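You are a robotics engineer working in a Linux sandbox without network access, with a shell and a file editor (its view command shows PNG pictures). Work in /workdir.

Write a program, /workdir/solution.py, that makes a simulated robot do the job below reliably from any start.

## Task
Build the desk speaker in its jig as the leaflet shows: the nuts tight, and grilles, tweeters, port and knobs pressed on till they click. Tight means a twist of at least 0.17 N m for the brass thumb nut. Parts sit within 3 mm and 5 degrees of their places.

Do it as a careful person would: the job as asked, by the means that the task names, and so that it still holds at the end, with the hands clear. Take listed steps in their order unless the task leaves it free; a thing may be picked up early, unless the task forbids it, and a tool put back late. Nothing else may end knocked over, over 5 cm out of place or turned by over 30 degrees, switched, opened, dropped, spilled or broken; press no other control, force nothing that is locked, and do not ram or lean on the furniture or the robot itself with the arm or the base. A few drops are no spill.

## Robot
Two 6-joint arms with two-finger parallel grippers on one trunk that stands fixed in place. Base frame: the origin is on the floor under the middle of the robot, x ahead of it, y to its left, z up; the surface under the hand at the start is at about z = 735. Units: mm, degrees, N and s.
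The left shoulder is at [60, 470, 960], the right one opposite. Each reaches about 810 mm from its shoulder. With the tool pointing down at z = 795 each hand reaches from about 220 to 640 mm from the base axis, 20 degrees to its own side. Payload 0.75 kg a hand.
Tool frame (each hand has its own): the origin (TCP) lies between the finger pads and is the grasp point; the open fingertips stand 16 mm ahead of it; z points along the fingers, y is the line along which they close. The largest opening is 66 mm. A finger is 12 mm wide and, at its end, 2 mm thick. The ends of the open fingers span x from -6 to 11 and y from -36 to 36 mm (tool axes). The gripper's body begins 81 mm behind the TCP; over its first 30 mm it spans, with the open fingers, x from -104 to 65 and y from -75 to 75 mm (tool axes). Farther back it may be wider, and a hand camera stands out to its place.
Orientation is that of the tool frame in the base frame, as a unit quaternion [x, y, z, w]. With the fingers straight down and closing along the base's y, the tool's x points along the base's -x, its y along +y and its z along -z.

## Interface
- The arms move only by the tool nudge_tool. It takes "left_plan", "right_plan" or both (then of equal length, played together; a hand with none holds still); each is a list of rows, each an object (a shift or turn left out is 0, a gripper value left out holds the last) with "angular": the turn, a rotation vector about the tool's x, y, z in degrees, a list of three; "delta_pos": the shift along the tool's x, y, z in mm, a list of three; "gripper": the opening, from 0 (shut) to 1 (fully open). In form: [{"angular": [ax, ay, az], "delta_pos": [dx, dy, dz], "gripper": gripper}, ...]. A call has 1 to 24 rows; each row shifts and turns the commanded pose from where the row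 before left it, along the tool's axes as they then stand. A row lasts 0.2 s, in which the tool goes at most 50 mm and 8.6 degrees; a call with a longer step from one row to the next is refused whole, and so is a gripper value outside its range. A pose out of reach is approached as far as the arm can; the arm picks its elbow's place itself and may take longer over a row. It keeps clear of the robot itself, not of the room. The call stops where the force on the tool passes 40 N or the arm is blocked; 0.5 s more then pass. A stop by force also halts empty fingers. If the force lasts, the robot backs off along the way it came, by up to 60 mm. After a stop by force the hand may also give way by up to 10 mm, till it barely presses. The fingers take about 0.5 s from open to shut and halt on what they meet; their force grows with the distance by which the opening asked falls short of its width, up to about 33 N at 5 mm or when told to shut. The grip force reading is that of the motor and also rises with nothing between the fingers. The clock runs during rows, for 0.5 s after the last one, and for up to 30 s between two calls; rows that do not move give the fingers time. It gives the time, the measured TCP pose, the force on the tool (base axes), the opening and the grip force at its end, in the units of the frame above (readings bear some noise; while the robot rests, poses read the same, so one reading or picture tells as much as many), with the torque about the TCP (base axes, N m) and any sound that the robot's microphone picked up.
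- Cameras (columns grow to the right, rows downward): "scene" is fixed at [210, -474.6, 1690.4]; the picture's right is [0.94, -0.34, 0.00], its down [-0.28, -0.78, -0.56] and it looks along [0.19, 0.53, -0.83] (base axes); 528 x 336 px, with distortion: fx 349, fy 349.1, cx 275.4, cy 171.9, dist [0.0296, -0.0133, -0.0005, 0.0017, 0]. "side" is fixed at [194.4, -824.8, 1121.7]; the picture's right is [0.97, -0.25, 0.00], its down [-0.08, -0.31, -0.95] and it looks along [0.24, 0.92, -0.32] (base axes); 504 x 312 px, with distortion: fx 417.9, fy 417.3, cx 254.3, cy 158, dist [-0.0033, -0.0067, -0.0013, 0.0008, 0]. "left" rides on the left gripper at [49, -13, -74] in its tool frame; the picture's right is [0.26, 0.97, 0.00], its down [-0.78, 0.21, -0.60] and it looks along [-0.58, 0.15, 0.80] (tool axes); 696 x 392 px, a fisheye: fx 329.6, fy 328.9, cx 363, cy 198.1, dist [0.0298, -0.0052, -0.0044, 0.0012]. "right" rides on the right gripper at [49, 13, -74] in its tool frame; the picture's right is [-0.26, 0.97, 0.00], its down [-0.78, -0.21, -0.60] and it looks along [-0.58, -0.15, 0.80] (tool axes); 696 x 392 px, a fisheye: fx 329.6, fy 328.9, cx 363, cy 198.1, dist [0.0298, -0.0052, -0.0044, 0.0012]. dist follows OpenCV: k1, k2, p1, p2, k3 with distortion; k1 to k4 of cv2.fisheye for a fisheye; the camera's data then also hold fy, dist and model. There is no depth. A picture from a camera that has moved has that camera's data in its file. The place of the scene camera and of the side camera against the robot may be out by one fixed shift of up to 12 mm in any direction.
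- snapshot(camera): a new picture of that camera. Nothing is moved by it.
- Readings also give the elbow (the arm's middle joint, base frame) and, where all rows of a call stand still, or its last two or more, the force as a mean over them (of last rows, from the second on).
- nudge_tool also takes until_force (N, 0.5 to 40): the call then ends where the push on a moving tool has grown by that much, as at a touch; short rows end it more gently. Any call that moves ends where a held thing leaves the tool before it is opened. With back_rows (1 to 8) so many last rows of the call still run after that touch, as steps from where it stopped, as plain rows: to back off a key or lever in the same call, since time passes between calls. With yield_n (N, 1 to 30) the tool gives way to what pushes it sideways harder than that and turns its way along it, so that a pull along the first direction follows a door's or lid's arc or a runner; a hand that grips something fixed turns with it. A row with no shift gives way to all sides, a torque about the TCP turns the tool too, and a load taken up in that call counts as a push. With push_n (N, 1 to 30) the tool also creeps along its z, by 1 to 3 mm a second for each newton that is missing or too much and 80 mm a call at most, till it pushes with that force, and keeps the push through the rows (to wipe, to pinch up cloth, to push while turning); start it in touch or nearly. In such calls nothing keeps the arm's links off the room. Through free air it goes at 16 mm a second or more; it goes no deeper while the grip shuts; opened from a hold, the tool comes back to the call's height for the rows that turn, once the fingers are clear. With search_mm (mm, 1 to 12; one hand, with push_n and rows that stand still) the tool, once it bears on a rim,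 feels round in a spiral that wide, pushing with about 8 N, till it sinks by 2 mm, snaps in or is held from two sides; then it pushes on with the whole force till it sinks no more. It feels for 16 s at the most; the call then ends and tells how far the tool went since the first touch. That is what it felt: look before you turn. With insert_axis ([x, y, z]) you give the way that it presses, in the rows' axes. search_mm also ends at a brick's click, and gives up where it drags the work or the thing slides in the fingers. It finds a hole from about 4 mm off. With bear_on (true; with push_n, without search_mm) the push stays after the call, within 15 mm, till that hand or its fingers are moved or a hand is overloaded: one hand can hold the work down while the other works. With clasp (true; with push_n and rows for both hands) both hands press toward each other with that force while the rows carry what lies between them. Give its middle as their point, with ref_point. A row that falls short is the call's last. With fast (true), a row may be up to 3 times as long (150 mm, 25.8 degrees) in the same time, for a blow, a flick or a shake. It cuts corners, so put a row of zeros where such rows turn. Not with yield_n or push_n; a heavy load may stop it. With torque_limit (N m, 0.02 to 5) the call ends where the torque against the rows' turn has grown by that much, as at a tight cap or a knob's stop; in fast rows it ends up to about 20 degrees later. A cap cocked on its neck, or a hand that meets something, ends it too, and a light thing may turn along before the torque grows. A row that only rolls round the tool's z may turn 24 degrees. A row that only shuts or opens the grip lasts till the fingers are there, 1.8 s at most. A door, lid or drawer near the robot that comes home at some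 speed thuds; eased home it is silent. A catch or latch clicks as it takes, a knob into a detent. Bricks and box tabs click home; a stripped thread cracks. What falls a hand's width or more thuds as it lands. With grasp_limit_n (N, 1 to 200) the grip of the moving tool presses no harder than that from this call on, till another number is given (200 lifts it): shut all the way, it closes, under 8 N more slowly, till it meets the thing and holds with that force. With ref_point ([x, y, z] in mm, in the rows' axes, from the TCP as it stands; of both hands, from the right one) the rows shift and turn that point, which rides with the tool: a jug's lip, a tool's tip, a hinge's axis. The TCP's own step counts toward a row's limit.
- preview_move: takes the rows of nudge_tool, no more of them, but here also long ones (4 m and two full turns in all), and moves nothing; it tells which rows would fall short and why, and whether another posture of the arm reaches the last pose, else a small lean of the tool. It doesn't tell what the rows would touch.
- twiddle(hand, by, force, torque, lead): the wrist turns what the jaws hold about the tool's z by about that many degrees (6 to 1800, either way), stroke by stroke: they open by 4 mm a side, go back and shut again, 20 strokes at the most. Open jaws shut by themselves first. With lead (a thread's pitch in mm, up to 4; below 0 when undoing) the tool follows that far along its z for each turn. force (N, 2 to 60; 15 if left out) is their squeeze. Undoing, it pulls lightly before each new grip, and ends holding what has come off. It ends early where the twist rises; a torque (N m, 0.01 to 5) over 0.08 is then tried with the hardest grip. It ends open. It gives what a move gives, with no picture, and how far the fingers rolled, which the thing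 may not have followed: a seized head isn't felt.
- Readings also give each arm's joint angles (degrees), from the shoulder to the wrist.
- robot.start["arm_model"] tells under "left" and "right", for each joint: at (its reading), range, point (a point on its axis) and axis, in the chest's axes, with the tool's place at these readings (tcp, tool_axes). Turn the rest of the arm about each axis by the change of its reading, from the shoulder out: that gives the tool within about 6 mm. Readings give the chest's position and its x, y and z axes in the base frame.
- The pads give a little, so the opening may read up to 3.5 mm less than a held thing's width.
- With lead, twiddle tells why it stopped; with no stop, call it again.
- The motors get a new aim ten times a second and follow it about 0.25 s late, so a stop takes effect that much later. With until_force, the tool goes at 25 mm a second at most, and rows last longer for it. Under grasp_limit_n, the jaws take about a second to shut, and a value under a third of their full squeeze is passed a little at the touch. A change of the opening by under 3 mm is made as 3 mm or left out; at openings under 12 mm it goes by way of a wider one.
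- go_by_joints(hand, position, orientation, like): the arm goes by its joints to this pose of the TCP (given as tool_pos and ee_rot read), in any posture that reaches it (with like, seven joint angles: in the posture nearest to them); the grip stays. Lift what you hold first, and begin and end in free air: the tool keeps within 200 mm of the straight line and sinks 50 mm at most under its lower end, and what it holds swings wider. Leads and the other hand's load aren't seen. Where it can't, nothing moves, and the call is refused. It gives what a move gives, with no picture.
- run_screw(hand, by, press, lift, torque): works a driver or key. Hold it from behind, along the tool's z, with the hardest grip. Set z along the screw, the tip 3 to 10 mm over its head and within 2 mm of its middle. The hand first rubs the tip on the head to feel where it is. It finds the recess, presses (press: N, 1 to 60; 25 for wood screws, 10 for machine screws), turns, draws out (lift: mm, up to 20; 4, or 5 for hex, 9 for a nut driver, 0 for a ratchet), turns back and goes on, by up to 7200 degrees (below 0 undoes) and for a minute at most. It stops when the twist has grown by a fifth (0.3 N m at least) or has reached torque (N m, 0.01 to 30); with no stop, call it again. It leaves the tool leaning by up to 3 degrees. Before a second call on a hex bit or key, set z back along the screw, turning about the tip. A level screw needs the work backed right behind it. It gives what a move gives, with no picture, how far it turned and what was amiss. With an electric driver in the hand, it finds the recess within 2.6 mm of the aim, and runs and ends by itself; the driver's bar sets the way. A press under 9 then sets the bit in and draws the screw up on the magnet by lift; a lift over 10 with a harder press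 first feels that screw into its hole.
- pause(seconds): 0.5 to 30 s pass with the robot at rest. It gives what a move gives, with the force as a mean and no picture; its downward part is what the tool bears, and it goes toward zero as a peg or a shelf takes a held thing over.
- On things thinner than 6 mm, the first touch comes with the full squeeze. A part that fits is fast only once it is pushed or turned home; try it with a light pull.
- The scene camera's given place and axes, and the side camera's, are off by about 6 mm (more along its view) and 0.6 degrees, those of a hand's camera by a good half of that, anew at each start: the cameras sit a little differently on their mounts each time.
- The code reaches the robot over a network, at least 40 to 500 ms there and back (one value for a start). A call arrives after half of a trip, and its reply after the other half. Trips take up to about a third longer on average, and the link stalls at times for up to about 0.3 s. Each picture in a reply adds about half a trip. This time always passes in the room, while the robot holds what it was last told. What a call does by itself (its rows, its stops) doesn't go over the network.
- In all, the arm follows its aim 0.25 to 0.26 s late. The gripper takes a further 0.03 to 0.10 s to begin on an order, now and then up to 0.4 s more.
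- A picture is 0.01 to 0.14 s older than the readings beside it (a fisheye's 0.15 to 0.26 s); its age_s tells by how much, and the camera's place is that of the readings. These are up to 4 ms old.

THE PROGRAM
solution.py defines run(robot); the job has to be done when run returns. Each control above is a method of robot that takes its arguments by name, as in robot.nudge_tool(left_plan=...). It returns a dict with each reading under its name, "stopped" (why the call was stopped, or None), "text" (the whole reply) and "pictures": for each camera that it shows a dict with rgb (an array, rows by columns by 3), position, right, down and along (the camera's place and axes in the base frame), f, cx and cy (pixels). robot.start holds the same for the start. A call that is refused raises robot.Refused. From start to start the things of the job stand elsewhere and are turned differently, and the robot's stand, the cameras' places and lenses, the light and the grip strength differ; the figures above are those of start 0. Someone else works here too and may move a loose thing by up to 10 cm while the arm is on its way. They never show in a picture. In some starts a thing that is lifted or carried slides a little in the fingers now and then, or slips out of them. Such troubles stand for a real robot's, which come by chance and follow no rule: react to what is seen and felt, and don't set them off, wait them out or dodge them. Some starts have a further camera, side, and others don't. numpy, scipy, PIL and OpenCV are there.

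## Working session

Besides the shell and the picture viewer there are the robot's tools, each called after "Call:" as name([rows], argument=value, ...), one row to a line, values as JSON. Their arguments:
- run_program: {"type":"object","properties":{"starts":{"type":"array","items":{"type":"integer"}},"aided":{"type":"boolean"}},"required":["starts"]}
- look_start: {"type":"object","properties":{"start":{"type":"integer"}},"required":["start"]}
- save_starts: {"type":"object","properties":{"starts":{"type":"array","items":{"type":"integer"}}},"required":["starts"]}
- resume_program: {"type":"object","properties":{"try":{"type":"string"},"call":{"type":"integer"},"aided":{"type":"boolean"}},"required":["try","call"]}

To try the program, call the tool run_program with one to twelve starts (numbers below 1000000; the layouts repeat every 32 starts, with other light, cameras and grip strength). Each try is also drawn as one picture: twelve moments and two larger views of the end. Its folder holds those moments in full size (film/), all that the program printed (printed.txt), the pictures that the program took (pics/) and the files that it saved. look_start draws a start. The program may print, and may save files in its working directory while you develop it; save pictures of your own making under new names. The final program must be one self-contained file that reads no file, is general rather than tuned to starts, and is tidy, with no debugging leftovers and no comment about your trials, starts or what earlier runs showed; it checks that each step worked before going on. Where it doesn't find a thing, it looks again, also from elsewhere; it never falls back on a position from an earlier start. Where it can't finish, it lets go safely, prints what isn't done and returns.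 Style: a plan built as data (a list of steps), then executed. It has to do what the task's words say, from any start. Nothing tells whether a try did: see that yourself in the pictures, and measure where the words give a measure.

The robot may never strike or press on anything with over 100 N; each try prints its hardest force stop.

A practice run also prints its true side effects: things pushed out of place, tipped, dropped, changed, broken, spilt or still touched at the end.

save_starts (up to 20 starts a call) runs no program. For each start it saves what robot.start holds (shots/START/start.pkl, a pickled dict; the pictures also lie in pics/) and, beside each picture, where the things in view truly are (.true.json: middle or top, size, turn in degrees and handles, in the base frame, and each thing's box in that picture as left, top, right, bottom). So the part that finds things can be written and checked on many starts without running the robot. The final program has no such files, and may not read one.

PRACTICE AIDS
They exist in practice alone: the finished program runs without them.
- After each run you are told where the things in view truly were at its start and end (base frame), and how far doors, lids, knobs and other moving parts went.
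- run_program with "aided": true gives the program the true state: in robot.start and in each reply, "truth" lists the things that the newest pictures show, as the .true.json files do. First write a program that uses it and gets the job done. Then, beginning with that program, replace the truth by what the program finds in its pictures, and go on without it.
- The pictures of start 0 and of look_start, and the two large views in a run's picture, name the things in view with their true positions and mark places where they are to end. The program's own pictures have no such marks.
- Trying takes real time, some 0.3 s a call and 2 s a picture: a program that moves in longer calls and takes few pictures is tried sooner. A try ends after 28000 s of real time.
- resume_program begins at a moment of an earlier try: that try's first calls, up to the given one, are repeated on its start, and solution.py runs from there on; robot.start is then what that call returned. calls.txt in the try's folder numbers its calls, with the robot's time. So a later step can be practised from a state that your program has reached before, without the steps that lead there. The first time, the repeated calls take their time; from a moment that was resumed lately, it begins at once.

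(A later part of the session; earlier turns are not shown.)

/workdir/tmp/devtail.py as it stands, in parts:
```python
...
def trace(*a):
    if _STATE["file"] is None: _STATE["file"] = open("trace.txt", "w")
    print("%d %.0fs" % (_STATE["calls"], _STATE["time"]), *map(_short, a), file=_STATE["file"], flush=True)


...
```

Call:
run_program(starts=[32,33,34,35,36,37,39,41,45,48,51,55], aided=true)

```text
start 32: the program ran to its end; ended at 2751 s after 1472 calls; force stops 0; side effects: xo nut1 was pushed out of place; picture: runs/018_start32/film.png
truly, at the start (base frame, mm): battery pack middle [319.0, 266.0, 744.0], turned 20.0 degrees; control amplifier middle [321.0, 65.0, 775.0], turned -80.0 degrees; ply divider middle [548.0, 385.0, 770.0], turned -90.0 degrees; damping pad middle [545.0, 579.0, 749.0], turned 102.0 degrees; ply divider middle [592.0, 385.0, 770.0], turned -90.0 degrees; damping pad middle [541.0, 491.0, 749.0], turned -81.0 degrees; front baffle middle [410.0, 458.0, 759.0], turned -90.0 degrees; full range driver middle [528.0, -330.0, 751.0], turned -145.0 degrees; full range driver middle [341.0, -150.0, 751.0], turned -66.0 degrees; brass thumb nut middle [355.0, -9.0, 741.0], turned -10.0 degrees; brass thumb nut middle [402.0, -45.0, 741.0], turned -98.0 degrees; brass thumb nut middle [403.0, -278.0, 741.0], turned 38.0 degrees; brass thumb nut middle [344.0, -84.0, 741.0], turned -163.0 degrees; driver grille middle [301.0, -252.0, 742.0], turned -19.0 degrees; driver grille middle [458.0, -125.0, 742.0], turned 176.0 degrees; small tweeter middle [500.0, -223.0, 747.0], turned -67.0 degrees
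truly, at the end (base frame, mm): battery pack middle [454.0, 130.0, 753.0], turned -90.0 degrees; control amplifier middle [511.0, 130.0, 784.0], turned -91.0 degrees; ply divider middle [480.0, 89.0, 774.0], turned 0.0 degrees; damping pad middle [481.0, 213.0, 758.0], turned 90.0 degrees; ply divider middle [480.0, 172.0, 774.0], turned 0.0 degrees; damping pad middle [480.0, 43.0, 758.0], turned -88.0 degrees; front baffle middle [481.0, 130.0, 810.0], turned -90.0 degrees; full range driver middle [528.0, -330.0, 751.0], turned -145.0 degrees; full range driver middle [341.0, -150.0, 751.0], turned -66.0 degrees; brass thumb nut middle [430.0, 250.0, 820.0], turned 43.0 degrees; brass thumb nut middle [402.0, -45.0, 741.0], turned -98.0 degrees; brass thumb nut middle [403.0, -278.0, 741.0], turned 38.0 degrees; brass thumb nut middle [512.0, 354.0, 741.0], turned -170.0 degrees; driver grille middle [301.0, -252.0, 742.0], turned -19.0 degrees; driver grille middle [458.0, -125.0, 742.0], turned 176.0 degrees; small tweeter middle [500.0, -223.0, 747.0], turned -67.0 degrees
t += self.nut_rise(part, lifted(step.seat, height))
              ~~~~~~~~~~~~~^^^^^^^^^^^^^^^^^^^^^^^^^^^^^^^^^
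  File "solution.py", line 2307, in nut_rise
    seen = self.see_seated(self.arms.look(self.hold.side), part, seat)
                           ~~~~~~~~~~~~~~^^^^^^^^^^^^^^^^
  File "solution.py", line 1140, in look
    return HandView(self.calibration, side, picture or self.snapshot(side), self.given[side], self.width(side))
                                                       ~~~~~~~~~~~~~^^^^^^
  File "solution.py", line 1135, in snapshot
    return self.robot.snapshot(camera=side)["pictures"][side]
           ~~~~~~~~~~~~~~~~~~~^^^^^^^^^^^^^
  File "solution.py", line 2531, in call
    if _STATE["time"] > _STATE.get("limit", 2750): raise RuntimeError("time limit")
                                                   ^^^^^^^^^^^^^^^^^^^^^^^^^^^^^^^^
RuntimeError: time limit

robot 2751 s, real 3818 s, 1473 calls

start 33: the program ran to its end; ended at 2230 s after 955 calls; force stops 0; side effects: none; picture: runs/018_start33/film.png
truly, at the start (base frame, mm): battery pack middle [357.0, 185.0, 744.0], turned 99.0 degrees; control amplifier middle [285.0, 70.0, 775.0], turned 104.0 degrees; ply divider middle [548.0, 335.0, 770.0], turned -90.0 degrees; damping pad middle [544.0, 543.0, 749.0], turned -154.0 degrees; ply divider middle [592.0, 335.0, 770.0], turned -90.0 degrees; damping pad middle [549.0, 447.0, 749.0], turned -84.0 degrees; front baffle middle [410.0, 408.0, 759.0], turned -90.0 degrees; full range driver middle [464.0, -122.0, 751.0], turned -82.0 degrees; full range driver middle [392.0, -251.0, 751.0], turned -15.0 degrees; brass thumb nut middle [368.0, -31.0, 741.0], turned -89.0 degrees; brass thumb nut middle [319.0, -143.0, 741.0], turned -97.0 degrees; brass thumb nut middle [391.0, -104.0, 741.0], turned 105.0 degrees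; brass thumb nut middle [296.0, 164.0, 741.0], turned -170.0 degrees; driver grille middle [586.0, -127.0, 742.0], turned 11.0 degrees; driver grille middle [562.0, -251.0, 742.0], turned -92.0 degrees; small tweeter middle [349.0, -345.0, 747.0], turned -67.0 degrees
truly, at the end (base frame, mm): battery pack middle [452.0, 79.0, 753.0], turned 90.0 degrees; control amplifier middle [510.0, 79.0, 784.0], turned -90.0 degrees; ply divider middle [479.0, 37.0, 774.0], turned 0.0 degrees; damping pad middle [481.0, 165.0, 758.0], turned -90.0 degrees; ply divider middle [479.0, 121.0, 774.0], turned 0.0 degrees; damping pad middle [477.0, -4.0, 758.0], turned 89.0 degrees; front baffle middle [480.0, 78.0, 809.0], turned -90.0 degrees; full range driver middle [461.0, 157.0, 807.0], turned -67.0 degrees; full range driver middle [462.0, 1.0, 807.0], turned -90.0 degrees; brass thumb nut middle [529.0, 199.0, 820.0], turned 9.0 degrees; brass thumb nut middle [319.0, -143.0, 741.0], turned -97.0 degrees; brass thumb nut middle [429.0, -41.0, 820.0], turned -155.0 degrees; brass thumb nut middle [429.0, 199.0, 820.0], turned -72.0 degrees; driver grille middle [462.0, 0.0, 822.0], turned 10.0 degrees; driver grille middle [462.0, 156.0, 822.0], turned -46.0 degrees; small tweeter middle [518.0, 0.0, 814.0], turned -173.0 degrees
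the nut could not be brought to its place
the nut could not be brought to its place
robot 2229 s, real 3147 s, 955 calls

start 34: the program ran to its end; ended at 1944 s after 1071 calls; force stops 0; side effects: none; picture: runs/018_start34/film.png
truly, at the start (base frame, mm): battery pack middle [338.0, 158.0, 744.0], turned 105.0 degrees; control amplifier middle [370.0, 28.0, 775.0], turned -17.0 degrees; ply divider middle [598.0, 335.0, 770.0], turned -90.0 degrees; damping pad middle [621.0, 547.0, 749.0], turned -29.0 degrees; ply divider middle [642.0, 335.0, 770.0], turned -90.0 degrees; damping pad middle [615.0, 444.0, 749.0], turned -81.0 degrees; front baffle middle [460.0, 408.0, 759.0], turned -90.0 degrees; full range driver middle [334.0, -217.0, 751.0], turned 80.0 degrees; full range driver middle [584.0, -315.0, 751.0], turned 88.0 degrees; brass thumb nut middle [646.0, 79.0, 741.0], turned 171.0 degrees; brass thumb nut middle [418.0, 156.0, 741.0], turned 8.0 degrees; brass thumb nut middle [469.0, -174.0, 741.0], turned 83.0 degrees; brass thumb nut middle [396.0, -267.0, 741.0], turned 4.0 degrees; driver grille middle [609.0, -122.0, 742.0], turned 170.0 degrees; driver grille middle [366.0, -338.0, 742.0], turned -122.0 degrees; small tweeter middle [470.0, -102.0, 747.0], turned -143.0 degrees
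truly, at the end (base frame, mm): battery pack middle [503.0, 79.0, 753.0], turned -90.0 degrees; control amplifier middle [561.0, 79.0, 784.0], turned -90.0 degrees; ply divider middle [529.0, 38.0, 774.0], turned 0.0 degrees; damping pad middle [529.0, 163.0, 758.0], turned -90.0 degrees; ply divider middle [529.0, 122.0, 774.0], turned 0.0 degrees; damping pad middle [528.0, -7.0, 758.0], turned 88.0 degrees; front baffle middle [530.0, 79.0, 809.0], turned -90.0 degrees; full range driver middle [512.0, 2.0, 807.0], turned 170.0 degrees; full range driver middle [513.0, 157.0, 807.0], turned 167.0 degrees; brass thumb nut middle [479.0, 200.0, 820.0], turned 75.0 degrees; brass thumb nut middle [479.0, -40.0, 820.0], turned -175.0 degrees; brass thumb nut middle [579.0, -40.0, 820.0], turned -81.0 degrees; driver grille middle [512.0, 1.0, 822.0], turned 153.0 degrees; driver grille middle [512.0, 157.0, 822.0], turned -64.0 degrees; small tweeter middle [568.0, 1.0, 814.0], turned 143.0 degrees; small tweeter middle [568.0, 157.0, 814.0], turned -60.0 degrees
the nut could not be brought to its place
the nut could not be brought to its place
robot 1944 s, real 3004 s, 1071 calls

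start 35: the program ran to its end; ended at 2753 s after 1206 calls; force stops 0; side effects: xo nut1 was pushed out of place; picture: runs/018_start35/film.png
truly, at the start (base frame, mm): battery pack middle [321.0, 40.0, 744.0], turned -2.0 degrees; control amplifier middle [291.0, -143.0, 775.0], turned -112.0 degrees; ply divider middle [548.0, 285.0, 770.0], turned -90.0 degrees; damping pad middle [569.0, 490.0, 749.0], turned 172.0 degrees; ply divider middle [592.0, 285.0, 770.0], turned -90.0 degrees; damping pad middle [549.0, 390.0, 749.0], turned -93.0 degrees; front baffle middle [410.0, 358.0, 759.0], turned -90.0 degrees; full range driver middle [422.0, -182.0, 751.0], turned -94.0 degrees; full range driver middle [532.0, -439.0, 751.0], turned -177.0 degrees; brass thumb nut middle [335.0, 185.0, 741.0], turned -41.0 degrees; brass thumb nut middle [360.0, -169.0, 741.0], turned -17.0 degrees; brass thumb nut middle [371.0, 93.0, 741.0], turned 173.0 degrees; brass thumb nut middle [314.0, -314.0, 741.0], turned -45.0 degrees; driver grille middle [501.0, -225.0, 742.0], turned 0.0 degrees; driver grille middle [391.0, -295.0, 742.0], turned -112.0 degrees; small tweeter middle [584.0, -259.0, 747.0], turned -148.0 degrees
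truly, at the end (base frame, mm): battery pack middle [454.0, 30.0, 753.0], turned 90.0 degrees; control amplifier middle [511.0, 30.0, 784.0], turned -90.0 degrees; ply divider middle [479.0, -12.0, 774.0], turned 0.0 degrees; damping pad middle [480.0, 116.0, 758.0], turned 90.0 degrees; ply divider middle [480.0, 72.0, 774.0], turned 0.0 degrees; damping pad middle [479.0, -55.0, 758.0], turned 90.0 degrees; front baffle middle [480.0, 29.0, 809.0], turned -90.0 degrees; full range driver middle [422.0, -182.0, 751.0], turned -94.0 degrees; full range driver middle [532.0, -439.0, 751.0], turned -177.0 degrees; brass thumb nut middle [530.0, 150.0, 820.0], turned 81.0 degrees; brass thumb nut middle [435.0, -103.0, 820.0], turned -138.0 degrees; brass thumb nut middle [430.0, 150.0, 820.0], turned -136.0 degrees; brass thumb nut middle [314.0, -314.0, 741.0], turned -45.0 degrees; driver grille middle [501.0, -225.0, 742.0], turned 0.0 degrees; driver grille middle [391.0, -295.0, 742.0], turned -112.0 degrees; small tweeter middle [584.0, -259.0, 747.0], turned -148.0 degrees
the nut could not be brought to its place
the nut could not be brought to its place
the nut could not be brought to its place
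the driver could not be brought to its place
the driver could not be brought to its place
the grille could not be brought to its place
the grille could not be brought to its place
the port could not be brought to its place
, line 1097, in follow
    if not self.play(motion if opening is None else motion.grip(opening, wait=False)):
           ~~~~~~~~~^^^^^^^^^^^^^^^^^^^^^^^^^^^^^^^^^^^^^^^^^^^^^^^^^^^^^^^^^^^^^^^^^
  File "solution.py", line 1073, in play
    self.call("nudge_tool", **options, **{
    ~~~~~~~~~^^^^^^^^^^^^^^^^^^^^^^^^^^^^^
        motion.side + "_plan": motion.rows[first:first + MOST_ROWS] for motion in motions})
        ^^^^^^^^^^^^^^^^^^^^^^^^^^^^^^^^^^^^^^^^^^^^^^^^^^^^^^^^^^^^^^^^^^^^^^^^^^^^^^^^^^^
  File "solution.py", line 1048, in call
    self.reply = getattr(self.robot, control)(**arguments)
                 ~~~~~~~~~~~~~~~~~~~~~~~~~~~~^^^^^^^^^^^^^
  File "solution.py", line 2531, in call
    if _STATE["time"] > _STATE.get("limit", 2750): raise RuntimeError("time limit")
                                                   ^^^^^^^^^^^^^^^^^^^^^^^^^^^^^^^^
RuntimeError: time limit

robot 2752 s, real 3405 s, 1207 calls

start 36: the program ran to its end; ended at 2751 s after 1256 calls; force stops 5, the hardest at 43 N; side effects: none; picture: runs/018_start36/film.png
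truly, at the start (base frame, mm): battery pack middle [285.0, 182.0, 744.0], turned -94.0 degrees; control amplifier middle [316.0, 55.0, 775.0], turned -126.0 degrees; ply divider middle [548.0, 285.0, 770.0], turned -90.0 degrees; damping pad middle [560.0, 473.0, 749.0], turned -94.0 degrees; ply divider middle [592.0, 285.0, 770.0], turned -90.0 degrees; damping pad middle [581.0, 402.0, 749.0], turned -83.0 degrees; front baffle middle [410.0, 358.0, 759.0], turned -90.0 degrees; full range driver middle [326.0, -327.0, 751.0], turned -113.0 degrees; full range driver middle [374.0, -437.0, 751.0], turned 52.0 degrees; brass thumb nut middle [515.0, -363.0, 741.0], turned -167.0 degrees; brass thumb nut middle [266.0, -108.0, 741.0], turned -33.0 degrees; brass thumb nut middle [468.0, -401.0, 741.0], turned 165.0 degrees; brass thumb nut middle [321.0, -109.0, 741.0], turned -117.0 degrees; driver grille middle [501.0, -200.0, 742.0], turned -36.0 degrees; driver grille middle [596.0, -257.0, 742.0], turned -89.0 degrees; small tweeter middle [420.0, -179.0, 747.0], turned -118.0 degrees
truly, at the end (base frame, mm): battery pack middle [454.0, 29.0, 753.0], turned 90.0 degrees; control amplifier middle [510.0, 30.0, 784.0], turned -89.0 degrees; ply divider middle [483.0, -13.0, 791.0], turned -175.0 degrees; damping pad middle [484.0, -63.0, 758.0], turned 102.0 degrees; ply divider middle [479.0, 71.0, 774.0], turned 0.0 degrees; damping pad middle [480.0, 119.0, 758.0], turned -83.0 degrees; front baffle middle [339.0, 38.0, 745.0], turned -90.0 degrees; full range driver middle [478.0, 121.0, 792.0], turned -34.0 degrees; full range driver middle [459.0, -62.0, 787.0], turned 149.0 degrees; brass thumb nut middle [429.0, -91.0, 820.0], turned -41.0 degrees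; brass thumb nut middle [429.0, 149.0, 820.0], turned -82.0 degrees; brass thumb nut middle [529.0, -91.0, 820.0], turned -6.0 degrees; brass thumb nut middle [529.0, 149.0, 820.0], turned 82.0 degrees; driver grille middle [435.0, 109.0, 798.0], turned 117.0 degrees; driver grille middle [438.0, -38.0, 799.0], turned 176.0 degrees; small tweeter middle [420.0, -179.0, 747.0], turned -118.0 degrees
the divider is out of reach
no baffle is to be seen
no driver is to be seen
no driver is to be seen
no grille is to be seen
no grille is to be seen
, line 1097, in follow
    if not self.play(motion if opening is None else motion.grip(opening, wait=False)):
           ~~~~~~~~~^^^^^^^^^^^^^^^^^^^^^^^^^^^^^^^^^^^^^^^^^^^^^^^^^^^^^^^^^^^^^^^^^
  File "solution.py", line 1073, in play
    self.call("nudge_tool", **options, **{
    ~~~~~~~~~^^^^^^^^^^^^^^^^^^^^^^^^^^^^^
        motion.side + "_plan": motion.rows[first:first + MOST_ROWS] for motion in motions})
        ^^^^^^^^^^^^^^^^^^^^^^^^^^^^^^^^^^^^^^^^^^^^^^^^^^^^^^^^^^^^^^^^^^^^^^^^^^^^^^^^^^^
  File "solution.py", line 1048, in call
    self.reply = getattr(self.robot, control)(**arguments)
                 ~~~~~~~~~~~~~~~~~~~~~~~~~~~~^^^^^^^^^^^^^
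  File "solution.py", line 2531, in call
    if _STATE["time"] > _STATE.get("limit", 2750): raise RuntimeError("time limit")
                                                   ^^^^^^^^^^^^^^^^^^^^^^^^^^^^^^^^
RuntimeError: time limit

robot 2751 s, real 3452 s, 1257 calls

start 37: the program ran to its end; ended at 2257 s after 1139 calls; force stops 0; side effects: none; picture: runs/018_start37/film.png
truly, at the start (base frame, mm): battery pack middle [395.0, 128.0, 744.0], turned 147.0 degrees; control amplifier middle [344.0, 0.0, 775.0], turned 95.0 degrees; ply divider middle [598.0, 285.0, 770.0], turned -90.0 degrees; damping pad middle [612.0, 474.0, 749.0], turned 99.0 degrees; ply divider middle [642.0, 285.0, 770.0], turned -90.0 degrees; damping pad middle [603.0, 395.0, 749.0], turned -79.0 degrees; front baffle middle [460.0, 358.0, 759.0], turned -90.0 degrees; full range driver middle [417.0, -80.0, 751.0], turned -93.0 degrees; full range driver middle [484.0, -206.0, 751.0], turned 82.0 degrees; brass thumb nut middle [429.0, 62.0, 741.0], turned -2.0 degrees; brass thumb nut middle [577.0, -216.0, 741.0], turned -62.0 degrees; brass thumb nut middle [422.0, 9.0, 741.0], turned 76.0 degrees; brass thumb nut middle [511.0, -270.0, 741.0], turned 51.0 degrees; driver grille middle [394.0, -161.0, 742.0], turned 25.0 degrees; driver grille middle [604.0, -392.0, 742.0], turned -176.0 degrees; small tweeter middle [454.0, -334.0, 747.0], turned 25.0 degrees
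truly, at the end (base frame, mm): battery pack middle [502.0, 30.0, 753.0], turned 90.0 degrees; control amplifier middle [560.0, 29.0, 784.0], turned -91.0 degrees; ply divider middle [529.0, -13.0, 774.0], turned 0.0 degrees; damping pad middle [529.0, 115.0, 758.0], turned 91.0 degrees; ply divider middle [529.0, 72.0, 774.0], turned 0.0 degrees; damping pad middle [534.0, -57.0, 758.0], turned 91.0 degrees; front baffle middle [529.0, 30.0, 809.0], turned -90.0 degrees; full range driver middle [511.0, 107.0, 807.0], turned -147.0 degrees; full range driver middle [512.0, -48.0, 807.0], turned 34.0 degrees; brass thumb nut middle [568.0, 154.0, 822.0], turned -106.0 degrees; brass thumb nut middle [579.0, -90.0, 820.0], turned -112.0 degrees; brass thumb nut middle [479.0, 150.0, 820.0], turned 106.0 degrees; brass thumb nut middle [479.0, -90.0, 820.0], turned 161.0 degrees; driver grille middle [511.0, 108.0, 822.0], turned -2.0 degrees; driver grille middle [511.0, -48.0, 822.0], turned 169.0 degrees; small tweeter middle [567.0, 108.0, 814.0], turned 118.0 degrees
the nut could not be brought to its place
robot 2256 s, real 3422 s, 1139 calls

start 39: the program ran to its end; ended at 2660 s after 1205 calls; force stops 1, the hardest at 42 N; side effects: none; picture: runs/018_start39/film.png
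truly, at the start (base frame, mm): battery pack middle [348.0, 116.0, 744.0], turned 177.0 degrees; control amplifier middle [288.0, 324.0, 775.0], turned -146.0 degrees; ply divider middle [548.0, 335.0, 770.0], turned -90.0 degrees; damping pad middle [549.0, 521.0, 749.0], turned -99.0 degrees; ply divider middle [592.0, 335.0, 770.0], turned -90.0 degrees; damping pad middle [571.0, 440.0, 749.0], turned -82.0 degrees; front baffle middle [410.0, 408.0, 759.0], turned -90.0 degrees; full range driver middle [513.0, -128.0, 751.0], turned 18.0 degrees; full range driver middle [430.0, -234.0, 751.0], turned 35.0 degrees; brass thumb nut middle [580.0, -49.0, 741.0], turned -96.0 degrees; brass thumb nut middle [339.0, 192.0, 741.0], turned -77.0 degrees; brass thumb nut middle [352.0, -114.0, 741.0], turned 111.0 degrees; brass thumb nut middle [559.0, -221.0, 741.0], turned 59.0 degrees; driver grille middle [420.0, -139.0, 742.0], turned -172.0 degrees; driver grille middle [565.0, -351.0, 742.0], turned 107.0 degrees; small tweeter middle [269.0, -132.0, 747.0], turned 164.0 degrees
truly, at the end (base frame, mm): battery pack middle [454.0, 80.0, 753.0], turned 90.0 degrees; control amplifier middle [511.0, 79.0, 784.0], turned -90.0 degrees; ply divider middle [481.0, 37.0, 774.0], turned 0.0 degrees; damping pad middle [480.0, 166.0, 758.0], turned -89.0 degrees; ply divider middle [480.0, 122.0, 774.0], turned 0.0 degrees; damping pad middle [481.0, -5.0, 758.0], turned 89.0 degrees; front baffle middle [480.0, 80.0, 809.0], turned -90.0 degrees; full range driver middle [462.0, 158.0, 807.0], turned 50.0 degrees; full range driver middle [462.0, 2.0, 807.0], turned -23.0 degrees; brass thumb nut middle [581.0, -109.0, 741.0], turned -111.0 degrees; brass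 thumb nut middle [430.0, 199.0, 820.0], turned -15.0 degrees; brass thumb nut middle [430.0, -41.0, 820.0], turned -155.0 degrees; brass thumb nut middle [530.0, -41.0, 820.0], turned 151.0 degrees; driver grille middle [462.0, 158.0, 822.0], turned -144.0 degrees; driver grille middle [462.0, 2.0, 822.0], turned -161.0 degrees; small tweeter middle [518.0, 158.0, 814.0], turned -125.0 degrees
the nut could not be brought to its place
the nut could not be brought to its place
no knob is to be seen
robot 2660 s, real 3730 s, 1205 calls

start 41: the program ran to its end; ended at 1966 s after 1053 calls; force stops 0; side effects: none; picture: runs/018_start41/film.png
truly, at the start (base frame, mm): battery pack middle [320.0, 463.0, 744.0], turned -139.0 degrees; control amplifier middle [593.0, 73.0, 775.0], turned -102.0 degrees; ply divider middle [548.0, 335.0, 770.0], turned -90.0 degrees; damping pad middle [541.0, 523.0, 749.0], turned -90.0 degrees; ply divider middle [592.0, 335.0, 770.0], turned -90.0 degrees; damping pad middle [577.0, 447.0, 749.0], turned -83.0 degrees; front baffle middle [410.0, 408.0, 759.0], turned -90.0 degrees; full range driver middle [544.0, -337.0, 751.0], turned -102.0 degrees; full range driver middle [471.0, -227.0, 751.0], turned 106.0 degrees; brass thumb nut middle [353.0, 60.0, 741.0], turned -54.0 degrees; brass thumb nut middle [320.0, 166.0, 741.0], turned 4.0 degrees; brass thumb nut middle [355.0, -148.0, 741.0], turned 131.0 degrees; brass thumb nut middle [294.0, -174.0, 741.0], turned -108.0 degrees; driver grille middle [441.0, -112.0, 742.0], turned 103.0 degrees; driver grille middle [383.0, -391.0, 742.0], turned -66.0 degrees; small tweeter middle [369.0, -87.0, 747.0], turned -83.0 degrees
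truly, at the end (base frame, mm): battery pack middle [454.0, 79.0, 753.0], turned -90.0 degrees; control amplifier middle [511.0, 79.0, 784.0], turned -91.0 degrees; ply divider middle [480.0, 37.0, 774.0], turned 0.0 degrees; damping pad middle [484.0, -6.0, 758.0], turned 93.0 degrees; ply divider middle [480.0, 121.0, 774.0], turned 0.0 degrees; damping pad middle [475.0, 165.0, 758.0], turned -88.0 degrees; front baffle middle [480.0, 79.0, 809.0], turned -90.0 degrees; full range driver middle [508.0, -234.0, 755.0], turned -104.0 degrees; full range driver middle [462.0, 157.0, 807.0], turned 167.0 degrees; brass thumb nut middle [430.0, 199.0, 820.0], turned 38.0 degrees; brass thumb nut middle [320.0, 166.0, 741.0], turned 4.0 degrees; brass thumb nut middle [430.0, -41.0, 820.0], turned -136.0 degrees; brass thumb nut middle [530.0, -41.0, 820.0], turned 174.0 degrees; driver grille middle [463.0, 157.0, 822.0], turned 107.0 degrees; driver grille middle [462.0, 1.0, 822.0], turned -156.0 degrees; small tweeter middle [518.0, 1.0, 814.0], turned -84.0 degrees
the nut could not be brought to its place
the nut could not be brought to its place
no driver is to be seen
robot 1966 s, real 2940 s, 1053 calls

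start 45: the program ran to its end; ended at 2425 s after 1058 calls; force stops 1, the hardest at 40 N; side effects: none; picture: runs/018_start45/film.png
truly, at the start (base frame, mm): battery pack middle [334.0, 344.0, 744.0], turned -6.0 degrees; control amplifier middle [388.0, 198.0, 775.0], turned 22.0 degrees; ply divider middle [598.0, 385.0, 770.0], turned -90.0 degrees; damping pad middle [622.0, 605.0, 749.0], turned 67.0 degrees; ply divider middle [642.0, 385.0, 770.0], turned -90.0 degrees; damping pad middle [631.0, 503.0, 749.0], turned -173.0 degrees; front baffle middle [460.0, 458.0, 759.0], turned -90.0 degrees; full range driver middle [491.0, -62.0, 751.0], turned 150.0 degrees; full range driver middle [515.0, -280.0, 751.0], turned -73.0 degrees; brass thumb nut middle [372.0, 28.0, 741.0], turned 82.0 degrees; brass thumb nut middle [322.0, 12.0, 741.0], turned 96.0 degrees; brass thumb nut middle [368.0, -183.0, 741.0], turned -76.0 degrees; brass thumb nut middle [567.0, -398.0, 741.0], turned -87.0 degrees; driver grille middle [590.0, -94.0, 742.0], turned -60.0 degrees; driver grille middle [593.0, -186.0, 742.0], turned -87.0 degrees; small tweeter middle [620.0, -330.0, 747.0], turned -176.0 degrees
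truly, at the end (base frame, mm): battery pack middle [503.0, 131.0, 753.0], turned -90.0 degrees; control amplifier middle [560.0, 131.0, 784.0], turned -90.0 degrees; ply divider middle [529.0, 88.0, 774.0], turned 0.0 degrees; damping pad middle [530.0, 214.0, 758.0], turned 91.0 degrees; ply divider middle [529.0, 172.0, 774.0], turned 0.0 degrees; damping pad middle [526.0, 46.0, 758.0], turned -89.0 degrees; front baffle middle [529.0, 130.0, 809.0], turned -90.0 degrees; full range driver middle [512.0, 52.0, 807.0], turned 103.0 degrees; full range driver middle [512.0, 208.0, 807.0], turned -12.0 degrees; brass thumb nut middle [479.0, 250.0, 820.0], turned -153.0 degrees; brass thumb nut middle [579.0, 250.0, 820.0], turned -141.0 degrees; brass thumb nut middle [479.0, 10.0, 820.0], turned 33.0 degrees; brass thumb nut middle [567.0, -398.0, 741.0], turned -87.0 degrees; driver grille middle [511.0, 52.0, 822.0], turned -74.0 degrees; driver grille middle [511.0, 208.0, 822.0], turned -24.0 degrees; small tweeter middle [567.0, 52.0, 814.0], turned -113.0 degrees
the nut could not be brought to its place
the nut could not be brought to its place
robot 2425 s, real 3391 s, 1058 calls

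start 48: the program ran to its end; ended at 1935 s after 915 calls; force stops 0; side effects: none; picture: runs/018_start48/film.png
truly, at the start (base frame, mm): battery pack middle [357.0, 44.0, 744.0], turned -6.0 degrees; control amplifier middle [336.0, -33.0, 775.0], turned 164.0 degrees; ply divider middle [548.0, 185.0, 770.0], turned -90.0 degrees; damping pad middle [544.0, 387.0, 749.0], turned -104.0 degrees; ply divider middle [592.0, 185.0, 770.0], turned -90.0 degrees; damping pad middle [545.0, 297.0, 749.0], turned -84.0 degrees; front baffle middle [410.0, 258.0, 759.0], turned -90.0 degrees; full range driver middle [586.0, -457.0, 751.0], turned -72.0 degrees; full range driver middle [374.0, -366.0, 751.0], turned 37.0 degrees; brass thumb nut middle [353.0, -125.0, 741.0], turned 148.0 degrees; brass thumb nut middle [495.0, -268.0, 741.0], turned -100.0 degrees; brass thumb nut middle [515.0, -418.0, 741.0], turned 60.0 degrees; brass thumb nut middle [451.0, -381.0, 741.0], turned 143.0 degrees; driver grille middle [328.0, -512.0, 742.0], turned 7.0 degrees; driver grille middle [583.0, -536.0, 742.0], turned 2.0 degrees; small tweeter middle [349.0, -263.0, 747.0], turned 156.0 degrees
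truly, at the end (base frame, mm): battery pack middle [452.0, -70.0, 753.0], turned 90.0 degrees; control amplifier middle [510.0, -70.0, 784.0], turned -89.0 degrees; ply divider middle [479.0, -113.0, 774.0], turned 0.0 degrees; damping pad middle [479.0, 16.0, 758.0], turned -89.0 degrees; ply divider middle [479.0, -29.0, 774.0], turned 0.0 degrees; damping pad middle [477.0, -158.0, 758.0], turned 89.0 degrees; front baffle middle [479.0, -71.0, 809.0], turned -90.0 degrees; full range driver middle [462.0, 7.0, 807.0], turned 49.0 degrees; full range driver middle [462.0, -149.0, 807.0], turned 66.0 degrees; brass thumb nut middle [429.0, 49.0, 820.0], turned -141.0 degrees; brass thumb nut middle [529.0, 49.0, 820.0], turned -134.0 degrees; brass thumb nut middle [429.0, -191.0, 820.0], turned -171.0 degrees; brass thumb nut middle [529.0, -191.0, 820.0], turned -132.0 degrees; driver grille middle [462.0, -149.0, 822.0], turned 60.0 degrees; driver grille middle [461.0, 7.0, 822.0], turned 19.0 degrees; small tweeter middle [517.0, 7.0, 814.0], turned -123.0 degrees
robot 1935 s, real 3039 s, 915 calls

start 51: the program ran to its end; ended at 2465 s after 1188 calls; force stops 0; side effects: none; picture: runs/018_start51/film.png
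truly, at the start (base frame, mm): battery pack middle [368.0, 321.0, 744.0], turned 76.0 degrees; control amplifier middle [390.0, 156.0, 775.0], turned -137.0 degrees; ply divider middle [598.0, 335.0, 770.0], turned -90.0 degrees; damping pad middle [609.0, 529.0, 749.0], turned -64.0 degrees; ply divider middle [642.0, 335.0, 770.0], turned -90.0 degrees; damping pad middle [610.0, 448.0, 749.0], turned -86.0 degrees; front baffle middle [460.0, 408.0, 759.0], turned -90.0 degrees; full range driver middle [470.0, -132.0, 751.0], turned -134.0 degrees; full range driver middle [355.0, -93.0, 751.0], turned 163.0 degrees; brass thumb nut middle [550.0, -189.0, 741.0], turned -91.0 degrees; brass thumb nut middle [380.0, -184.0, 741.0], turned -104.0 degrees; brass thumb nut middle [634.0, 45.0, 741.0], turned 80.0 degrees; brass thumb nut middle [554.0, -341.0, 741.0], turned -87.0 degrees; driver grille middle [660.0, -394.0, 742.0], turned -77.0 degrees; driver grille middle [544.0, -253.0, 742.0], turned -77.0 degrees; small tweeter middle [448.0, -274.0, 747.0], turned -78.0 degrees
truly, at the end (base frame, mm): battery pack middle [502.0, 79.0, 753.0], turned -90.0 degrees; control amplifier middle [560.0, 80.0, 784.0], turned -90.0 degrees; ply divider middle [529.0, 38.0, 774.0], turned 0.0 degrees; damping pad middle [528.0, 163.0, 758.0], turned -89.0 degrees; ply divider middle [529.0, 122.0, 774.0], turned 0.0 degrees; damping pad middle [526.0, -6.0, 758.0], turned 90.0 degrees; front baffle middle [529.0, 79.0, 809.0], turned -90.0 degrees; full range driver middle [512.0, 1.0, 807.0], turned 166.0 degrees; full range driver middle [511.0, 156.0, 807.0], turned -166.0 degrees; brass thumb nut middle [579.0, 199.0, 820.0], turned 30.0 degrees; brass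 thumb nut middle [479.0, -41.0, 820.0], turned -34.0 degrees; brass thumb nut middle [479.0, 199.0, 820.0], turned -130.0 degrees; brass thumb nut middle [579.0, -41.0, 820.0], turned 20.0 degrees; driver grille middle [512.0, 1.0, 822.0], turned -1.0 degrees; driver grille middle [511.0, 157.0, 822.0], turned -17.0 degrees; small tweeter middle [567.0, 157.0, 814.0], turned -19.0 degrees
no knob is to be seen
robot 2465 s, real 3726 s, 1188 calls

start 55: the program ran to its end; ended at 2087 s after 1111 calls; force stops 2, the hardest at 46 N; side effects: none; picture: runs/018_start55/film.png
truly, at the start (base frame, mm): battery pack middle [250.0, 385.0, 744.0], turned -81.0 degrees; control amplifier middle [308.0, 62.0, 775.0], turned 124.0 degrees; ply divider middle [498.0, 335.0, 770.0], turned -90.0 degrees; damping pad middle [518.0, 540.0, 749.0], turned -86.0 degrees; ply divider middle [542.0, 335.0, 770.0], turned -90.0 degrees; damping pad middle [510.0, 454.0, 749.0], turned -105.0 degrees; front baffle middle [360.0, 408.0, 759.0], turned -90.0 degrees; full range driver middle [424.0, -163.0, 751.0], turned 40.0 degrees; full range driver middle [541.0, -375.0, 751.0], turned 151.0 degrees; brass thumb nut middle [288.0, 178.0, 741.0], turned 4.0 degrees; brass thumb nut middle [532.0, 152.0, 741.0], turned -160.0 degrees; brass thumb nut middle [301.0, -278.0, 741.0], turned -32.0 degrees; brass thumb nut middle [276.0, -121.0, 741.0], turned -69.0 degrees; driver grille middle [522.0, -172.0, 742.0], turned -120.0 degrees; driver grille middle [417.0, -379.0, 742.0], turned -135.0 degrees; small tweeter middle [348.0, -146.0, 747.0], turned -40.0 degrees
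truly, at the end (base frame, mm): battery pack middle [250.0, 385.0, 744.0], turned -81.0 degrees; control amplifier middle [461.0, 79.0, 784.0], turned -91.0 degrees; ply divider middle [429.0, 37.0, 774.0], turned 0.0 degrees; damping pad middle [431.0, 166.0, 758.0], turned -91.0 degrees; ply divider middle [430.0, 122.0, 774.0], turned 0.0 degrees; damping pad middle [430.0, -7.0, 758.0], turned -89.0 degrees; front baffle middle [430.0, 79.0, 809.0], turned -90.0 degrees; full range driver middle [412.0, 157.0, 807.0], turned 70.0 degrees; full range driver middle [412.0, 2.0, 807.0], turned 137.0 degrees; brass thumb nut middle [381.0, 200.0, 820.0], turned 64.0 degrees; brass thumb nut middle [481.0, 199.0, 820.0], turned -95.0 degrees; brass thumb nut middle [301.0, -278.0, 741.0], turned -32.0 degrees; brass thumb nut middle [379.0, -40.0, 820.0], turned 38.0 degrees; driver grille middle [413.0, 157.0, 822.0], turned -74.0 degrees; driver grille middle [412.0, 1.0, 822.0], turned -13.0 degrees; small tweeter middle [469.0, 157.0, 814.0], turned 35.0 degrees
the battery could not be brought to its place
the nut could not be brought to its place
the nut could not be brought to its place
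robot 2087 s, real 3191 s, 1111 calls
```

```bash
cd /workdir; cp -r src src_018; for s in 32 33 34 35 36 37 39 41 45 48 51 55; do echo == $s; grep -E "^[0-9]+ [0-9]+s (LOST|TROUBLE|FAILED|SWEEP)" runs/018_start$s/trace.txt | cut -d' ' -f1,3- | cut -c1-48 | awk '{k=$0; sub(/^[0-9]+ /,"",k); if(k==p){n++; l=$1} else {if(p!="") printf "%s%s; ", f, (n>1? " x" n "(" l ")":""); f=$0; p=k; n=1}} END{printf "%s%s\n", f, (n>1? " x" n:"")}' | cut -c1-900; done
```

```text
== 32
18 SWEEP 1 90.00 [120.4 -123.2] 270.00 [('knob',; 352 LOST nut it has fallen off its stud; 619 TROUBLE nut it does not get tight x5
== 33
505 LOST nut it is not on its stud; 516 LOST nut it slipped out of the fingers x8(593); 597 FAILED nut the nut could not be brought to i; 604 LOST nut it slipped out of the fingers x9(692); 696 FAILED nut the nut could not be brought to i
== 34
18 SWEEP 1 180.00 [117.3 -49.9] 186.00 [('nut', ; 337 LOST nut it is not on its stud; 348 LOST nut it slipped out of the fingers x8(425); 429 FAILED nut the nut could not be brought to i; 436 LOST nut it slipped out of the fingers x9(524); 528 FAILED nut the nut could not be brought to i
== 35
21 LOST battery it is not where it was; 394 LOST nut it is not on its stud; 405 LOST nut it slipped out of the fingers x8(483); 487 FAILED nut the nut could not be brought to i; 516 LOST nut it has fallen off its stud; 539 LOST nut it is not where it was; 600 LOST nut it has fallen off its stud; 610 LOST nut the fingers did not get hold of it x6(657); 660 FAILED nut the nut could not be brought to i; 666 LOST nut the fingers did not get hold of it x9(745); 748 FAILED nut the nut could not be brought to i; 754 LOST driver the fingers did not get hold of  x9(833); 836 FAILED driver the driver could not be brough; 842 LOST driver the fingers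 did not get hold of  x9(917); 920 FAILED driver the driver could not be brough; 926 LOST grille the fingers did not get hold of  x8(994); 1006 LOST grille the fingers did not get hold of; 1009 FAILED grille the grille could not be broug; 1015 LOST grill
== 36
269 TROUBLE divider it does not go in; 274 LOST divider the fingers did not get hold of; 346 TROUBLE divider it sits askew; 349 LOST divider it is not where it was; 352 FAILED divider the divider is out of reach; 523 LOST baffle it slipped out of the fingers; 568 FAILED baffle no baffle is to be seen; 624 LOST nut it is not where it was; 635 LOST nut the fingers did not get hold of it; 778 LOST nut it slipped out of the fingers x2(789); 895 TROUBLE driver it sits askew; 902 LOST driver the fingers did not get hold of ; 941 FAILED driver no driver is to be seen; 961 TROUBLE driver it sits askew x2(982); 986 LOST driver it is not where it was; 1027 FAILED driver no driver is to be seen; 1044 LOST grille it is not where it was; 1087 TROUBLE grille it does not click; 1090 LOST grille it is not where it was; 1129 FAILED grille no grille is to be seen; 1168 TROUBLE grille it does not click; 11
== 37
25 LOST battery the fingers did not get hold of ; 439 LOST nut it has fallen off its stud; 446 LOST nut it is not where it was x8(493); 496 FAILED nut the nut could not be brought to i; 836 TROUBLE grille it does not go in; 1018 TROUBLE tweeter it does not go in; 1093 LOST knob it is not where it was
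== 39
18 SWEEP -1 180.00 [114.2 -77.0] 75.00 [('nut', ; 46 LOST amplifier it slipped out of the fingers; 116 TROUBLE battery it sits askew; 406 LOST nut it is not on its stud; 417 LOST nut it slipped out of the fingers x8(494); 498 FAILED nut the nut could not be brought to i; 505 LOST nut it slipped out of the fingers x9(593); 597 FAILED nut the nut could not be brought to i; 1097 LOST knob it slipped out of the fingers; 1139 FAILED knob no knob is to be seen
== 41
46 LOST amplifier it is not where it was x2(51); 383 LOST nut it is not on its stud; 394 LOST nut it slipped out of the fingers x8(471); 475 FAILED nut the nut could not be brought to i; 482 LOST nut it slipped out of the fingers x9(570); 574 FAILED nut the nut could not be brought to i; 790 LOST driver it slipped out of the fingers; 828 FAILED driver no driver is to be seen
== 45
18 SWEEP 1 180.00 [114.2 -126.8] 282.00 [('knob'; 70 LOST battery the fingers did not get hold of ; 559 LOST nut it is not on its stud; 571 LOST nut it slipped out of the fingers x8(648); 652 FAILED nut the nut could not be brought to i; 659 LOST nut it slipped out of the fingers x9(747); 751 FAILED nut the nut could not be brought to i; 1024 LOST knob the fingers did not get hold of i
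== 48
232 LOST pad it is not where it was; 816 TROUBLE tweeter it does not go in
== 51
18 SWEEP 1 180.00 [114.2 -85.9] 225.00 [('nut', ; 525 LOST nut it has fallen off its stud; 1139 TROUBLE knob it does not go in; 1143 LOST knob it is not where it was; 1186 FAILED knob no knob is to be seen
== 55
24 LOST battery the fingers did not get hold of  x2(34); 39 TROUBLE battery the left arm was stopped on i x7(51); 51 FAILED battery the battery could not be broug; 452 LOST nut it is not on its stud; 463 LOST nut it slipped out of the fingers x8(540); 544 FAILED nut the nut could not be brought to i; 551 LOST nut it slipped out of the fingers x9(639); 643 FAILED nut the nut could not be brought to i; 877 TROUBLE tweeter it does not click; 948 TROUBLE tweeter it does not go in; 989 LOST tweeter it slipped out of the fingers; 1023 LOST tweeter it is not where it was
```

```bash
cd /workdir; awk '$1>=470 && $1<=505' runs/018_start33/trace.txt | cut -c1-200 | tail -32; echo; awk '$1>=300 && $1<=337' runs/018_start34/trace.txt | cut -c1-200 | tail -22
```

```text
472 1173s tighten 10.00 -0.03 [-0.91 0.19 0.87 -0.07 0.08 -9.89] 22.30
473 1174s tighten 20.00 -0.05 [-0.63 0.55 0.60 -0.23 0.07 -20.0] 22.30
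474 1176s tighten 30.00 -0.02 [-0.34 0.88 0.81 -0.12 -0.16 -29.5] 22.30
475 1178s tighten 40.00 0.01 [-0.09 0.91 0.41 -0.13 -0.25 -39.7] 22.30
476 1179s tighten 50.00 -0.00 [0.07 1.08 0.61 -0.18 -0.39 -49.7] 22.30
477 1183s stroke 0.91 0.10 [9.05 -13.2 0.53 0.54 1.91 134.0] 16.00
481 1193s tighten 10.00 -0.05 [-2.87 1.46 -0.41 -0.29 0.23 -9.83] 23.00
482 1195s tighten 20.00 0.05 [-3.25 2.97 -0.66 -0.06 0.01 -19.1] 22.30
483 1196s tighten 30.00 0.25 [-2.28 2.50 -0.66 -0.16 -0.02 -27.9] 22.30
484 1198s tighten 34.00 0.20 [-2.77 3.18 -0.65 -0.13 -0.24 -32.0] 22.40
485 1199s tighten 38.00 0.20 [-3.29 4.18 1.66 0.02 -0.09 -36.2] 22.50
486 1201s tighten 42.00 -0.08 [-5.04 7.36 0.67 0.37 -0.17 -41.5] 17.80
487 1204s SAID nudge_tool stopped in row 3 (right hand): the held thing left the tool; the commanded pose is now the measured one stopped in row 3 (right hand): the held thing left the tool; the comma
487 1204s tighten 52.00 -0.05 [-7.75 12.8 1.60 0.87 -0.27 -50.7] 0.00
493 1215s host 0.65 180 [1.52 0.12 1.00 -0.35 0.13 0.14]
493 1215s seated nut 0.83 80 0.53 [-0.85 1.06 0.52 0.04 -0.09 0.00]
496 1225s tighten 10.00 0.07 [-1.30 -0.89 -2.91 -0.36 0.28 -9.53] 23.80
497 1227s tighten 20.00 -0.05 [-1.33 -0.61 -2.08 -0.42 -0.01 -20.0] 22.50
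498 1228s tighten 30.00 0.26 [-1.21 -0.36 -1.98 -0.40 -0.01 -28.0] 22.30
499 1230s tighten 34.00 0.30 [-1.49 -0.02 -2.07 -0.32 -0.02 -31.6] 22.40
500 1231s tighten 38.00 0.29 [-1.95 0.51 -2.05 -0.43 -0.09 -35.8] 22.80
501 1233s tighten 42.00 0.25 [-2.28 1.06 -2.05 -0.39 -0.14 -39.9] 23.00
502 1234s tighten 46.00 0.15 [-2.20 2.09 -1.23 -0.19 -0.27 -44.1] 23.10
503 1236s tighten 50.00 -0.01 [-4.80 8.30 0.01 0.57 -0.18 -49.0] 17.40
504 1238s SAID nudge_tool stopped in row 3 (right hand): the held thing left the tool; the commanded pose is now the measured one stopped in row 3 (right hand): the held thing left the tool; the comma
504 1238s tighten 60.00 -0.07 [-7.43 13.5 1.52 0.83 -0.26 -58.4] 0.00
505 1241s LOST nut it is not on its stud

308 626s seated nut 0.82 76 0.61 [-0.53 0.55 -0.32 -0.64 0.11 -0.00]
311 630s tighten 10.00 0.01 [-1.79 -0.80 0.22 -0.11 0.19 -9.86] 22.30
312 632s tighten 20.00 -0.02 [-1.41 -1.01 -0.26 -0.14 0.13 -20.3] 22.30
313 633s tighten 30.00 -0.01 [-1.46 -1.01 -0.19 -0.21 0.03 -30.4] 22.30
314 634s tighten 40.00 -0.03 [-1.54 -0.82 -0.31 -0.26 -0.08 -40.1] 22.30
315 635s tighten 50.00 -0.01 [-1.38 -1.11 -0.21 -0.25 -0.11 -50.1] 22.30
316 639s stroke 1.61 0.17 [-15.1 -8.98 -0.11 2.17 1.43 119.5] 10.60
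323 654s host 0.57 75 [1.65 0.54 0.90 -0.18 0.22 -0.17]
323 654s seated nut 0.87 83 0.66 [-0.76 0.77 -0.33 -0.13 0.05 -0.00]
326 658s tighten 10.00 0.23 [-1.60 0.50 -0.97 0.01 0.17 -8.56] 23.80
327 659s tighten 14.00 0.19 [-1.23 1.04 -1.15 -0.06 0.14 -12.6] 24.00
328 660s tighten 18.00 0.17 [-1.05 0.95 -1.06 -0.01 0.22 -16.6] 24.00
329 661s tighten 22.00 0.08 [-0.82 1.14 -0.87 0.02 0.03 -21.3] 23.80
330 662s tighten 32.00 0.06 [0.10 1.95 -0.70 0.07 -0.22 -31.8] 22.30
331 663s tighten 42.00 0.21 [-0.09 1.04 -0.78 -0.18 0.05 -40.2] 22.30
332 664s tighten 46.00 0.25 [0.24 1.34 -0.60 -0.14 -0.12 -44.3] 22.60
333 665s tighten 50.00 0.24 [1.23 1.83 -0.60 -0.01 -0.40 -48.0] 22.80
334 666s tighten 54.00 0.23 [1.58 1.93 -0.61 -0.19 -0.40 -52.1] 22.80
335 668s tighten 58.00 -0.00 [6.35 4.36 0.42 0.03 -1.14 -57.4] 17.50
336 669s SAID nudge_tool stopped in row 3 (left hand): the held thing left the tool; the commanded pose is now the measured one stopped in row 3 (left hand): the held thing left the tool; the commande
336 669s tighten 68.00 -0.05 [11.6 7.23 1.97 0.40 -1.90 -66.4] 0.00
337 671s LOST nut it is not on its stud
```

```bash
cd /workdir; cat > tmp/t51.py <<'EOF'
import glob,re,sys,numpy as np
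allp=[]
for d in sorted(glob.glob('/workdir/runs/%s_start*'%sys.argv[1])):
    out=[];cur=None;P=[]
    for l in open(d+'/trace.txt'):
        w=l.replace('[',' ').replace(']',' ').split()
        if len(w)<3: continue
        if w[2]=='LEG' and w[3]=='nut' and w[5]=='screw_on': cur=[w[6][0]+w[7]+':']; out.append(cur)
        elif w[2]=='tighten':
            a,t=float(w[3]),float(w[4]); lag=a+float(w[10]); lag=(lag+180)%360-180
            if a==10: cur.append('|')
            if float(w[11])>20: P.append((t,lag))
            if t>0.12 or lag>1: cur.append('%d/%d'%(t*100,lag*10))
            if float(w[11])<20: cur.append('off')
        elif w[2] in('LOST','TROUBLE') and cur is not None and w[3]=='nut' and 'slipped' not in l: cur.append(w[2])
    P=np.array(P)
    if len(P):
        k=np.polyfit(P[:,1],P[:,0],1); r=P[:,0]-np.polyval(k,P[:,1])
        print(d[-7:],'k %.3f off %.3f sd %.3f'%(k[0],k[1],r.std()))
    for c in out:
        s=re.sub(r'(\| )+\|','|',' '.join(c))
        if len(c)>1: print('   ',s[:210])
EOF
python3 tmp/t51.py 018
```

```text
start32 k 0.045 off 0.001 sd 0.029
    l0: | 34/20
    l16: LOST
    l0: | TROUBLE
    l0: | TROUBLE
    l0: | TROUBLE
    l0: | TROUBLE
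    l0: | TROUBLE
start33 k 0.126 off -0.010 sd 0.042
    l0: | 20/13 19/8 13/8 36/25
    l8: | 20/16 30/21 37/25
    r0: | 25/20 20/20 20/18 off -5/13 off | 26/20 30/24 28/21 25/20 15/19 off -7/15 off LOST
start34 k 0.143 off 0.010 sd 0.048
    l0: | 23/14 19/14 17/14 21/18 25/16 24/20 23/19 off -5/15 off LOST
    r16: | 16/11 22/14 20/15 19/15 31/16 24/15 25/15 23/15 15/9 22/10 | 27/19 23/19 25/20 22/16 20/16 20/16 28/19 21/14 23/14 15/9 20/5 | 13/11 13/5 32/20
    r32: | 16/6 28/15 28/13 24/10 21/10 17/5 12/11 | 25/8 20/9 20/5 39/15
start35 k 0.138 off -0.039 sd 0.040
    l0: | 27/25 42/26
    l0: | 26/20 24/18 21/20 19/19 16/15 -10/103 off LOST
    r0: LOST
    r0: LOST
    r0: LOST
    r0: LOST
    r0: LOST
    r0: LOST
    r0: LOST
    r20: LOST
    r20: LOST
    r16: LOST
    r16: LOST
    r16: LOST
    r16: LOST
    r16: LOST
    r16: LOST
    r16: LOST
    r28: LOST
    r28: LOST
start36 k 0.148 off -0.021 sd 0.050
    l8: | 45/28
    l16: LOST
    l8: LOST
    l16: | 40/26
    r0: | 21/21 37/30
    r24: | 19/10 31/20
start37 k 0.155 off -0.039 sd 0.044
    l8: | 22/14 22/15 31/20 44/30
    l24: LOST
    l20: LOST
    l16: LOST
    l16: LOST
    l24: LOST
    l16: LOST
    l32: LOST
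    l32: LOST
    l32: LOST
    r0: | 9/10 26/25 35/28
    r28: | 25/14 35/15
start39 k 0.113 off -0.007 sd 0.063
    l0: | off | off off LOST
    r0: | 11/13 7/11 24/15 21/20 18/20 13/11 off 18/18 off 31/29 off
    r28: | 31/9 35/14
start41 k 0.134 off -0.014 sd 0.053
    l0: | 25/24 25/24 31/26 19/14 16/13 off -10/15 off LOST
    r0: | 27/21 39/29
    r28: | 17/6 23/10 22/10 31/14
start45 k 0.141 off -0.028 sd 0.046
    l0: | 35/20
    l0: | 33/25
    r28: | 13/11 13/10 23/18 30/18 24/16 19/15 15/9 off | 17/11 19/16 27/18 21/19 14/15 17/15 off LOST
start48 k 0.148 off -0.026 sd 0.042
    l24: | 28/16 30/19 38/21
    l24: | 13/6 18/11 21/11 28/15 32/20
    r0: | 15/15 39/30
    r0: | 23/17 22/19 6/10 30/25 35/29
start51 k 0.164 off -0.022 sd 0.039
    l20: | 30/16 35/21
    l8: | 16/10 18/14 24/19 24/15 17/10 14/10 26/20 31/23
    r16: LOST
    r16: | 12/11 24/13 24/15 28/15 22/15 20/14 28/20 32/20
    r32: | 24/10 23/10 30/15 28/14 22/10 16/11 20/10 22/18 | 14/8 13/9 32/16
start55 k 0.126 off -0.013 sd 0.048
    l0: | 15/12 8/10 31/25
    l0: | 19/20 28/24 32/23
    r0: | 28/18 28/16 27/19 19/16 off 0/15 off LOST
```

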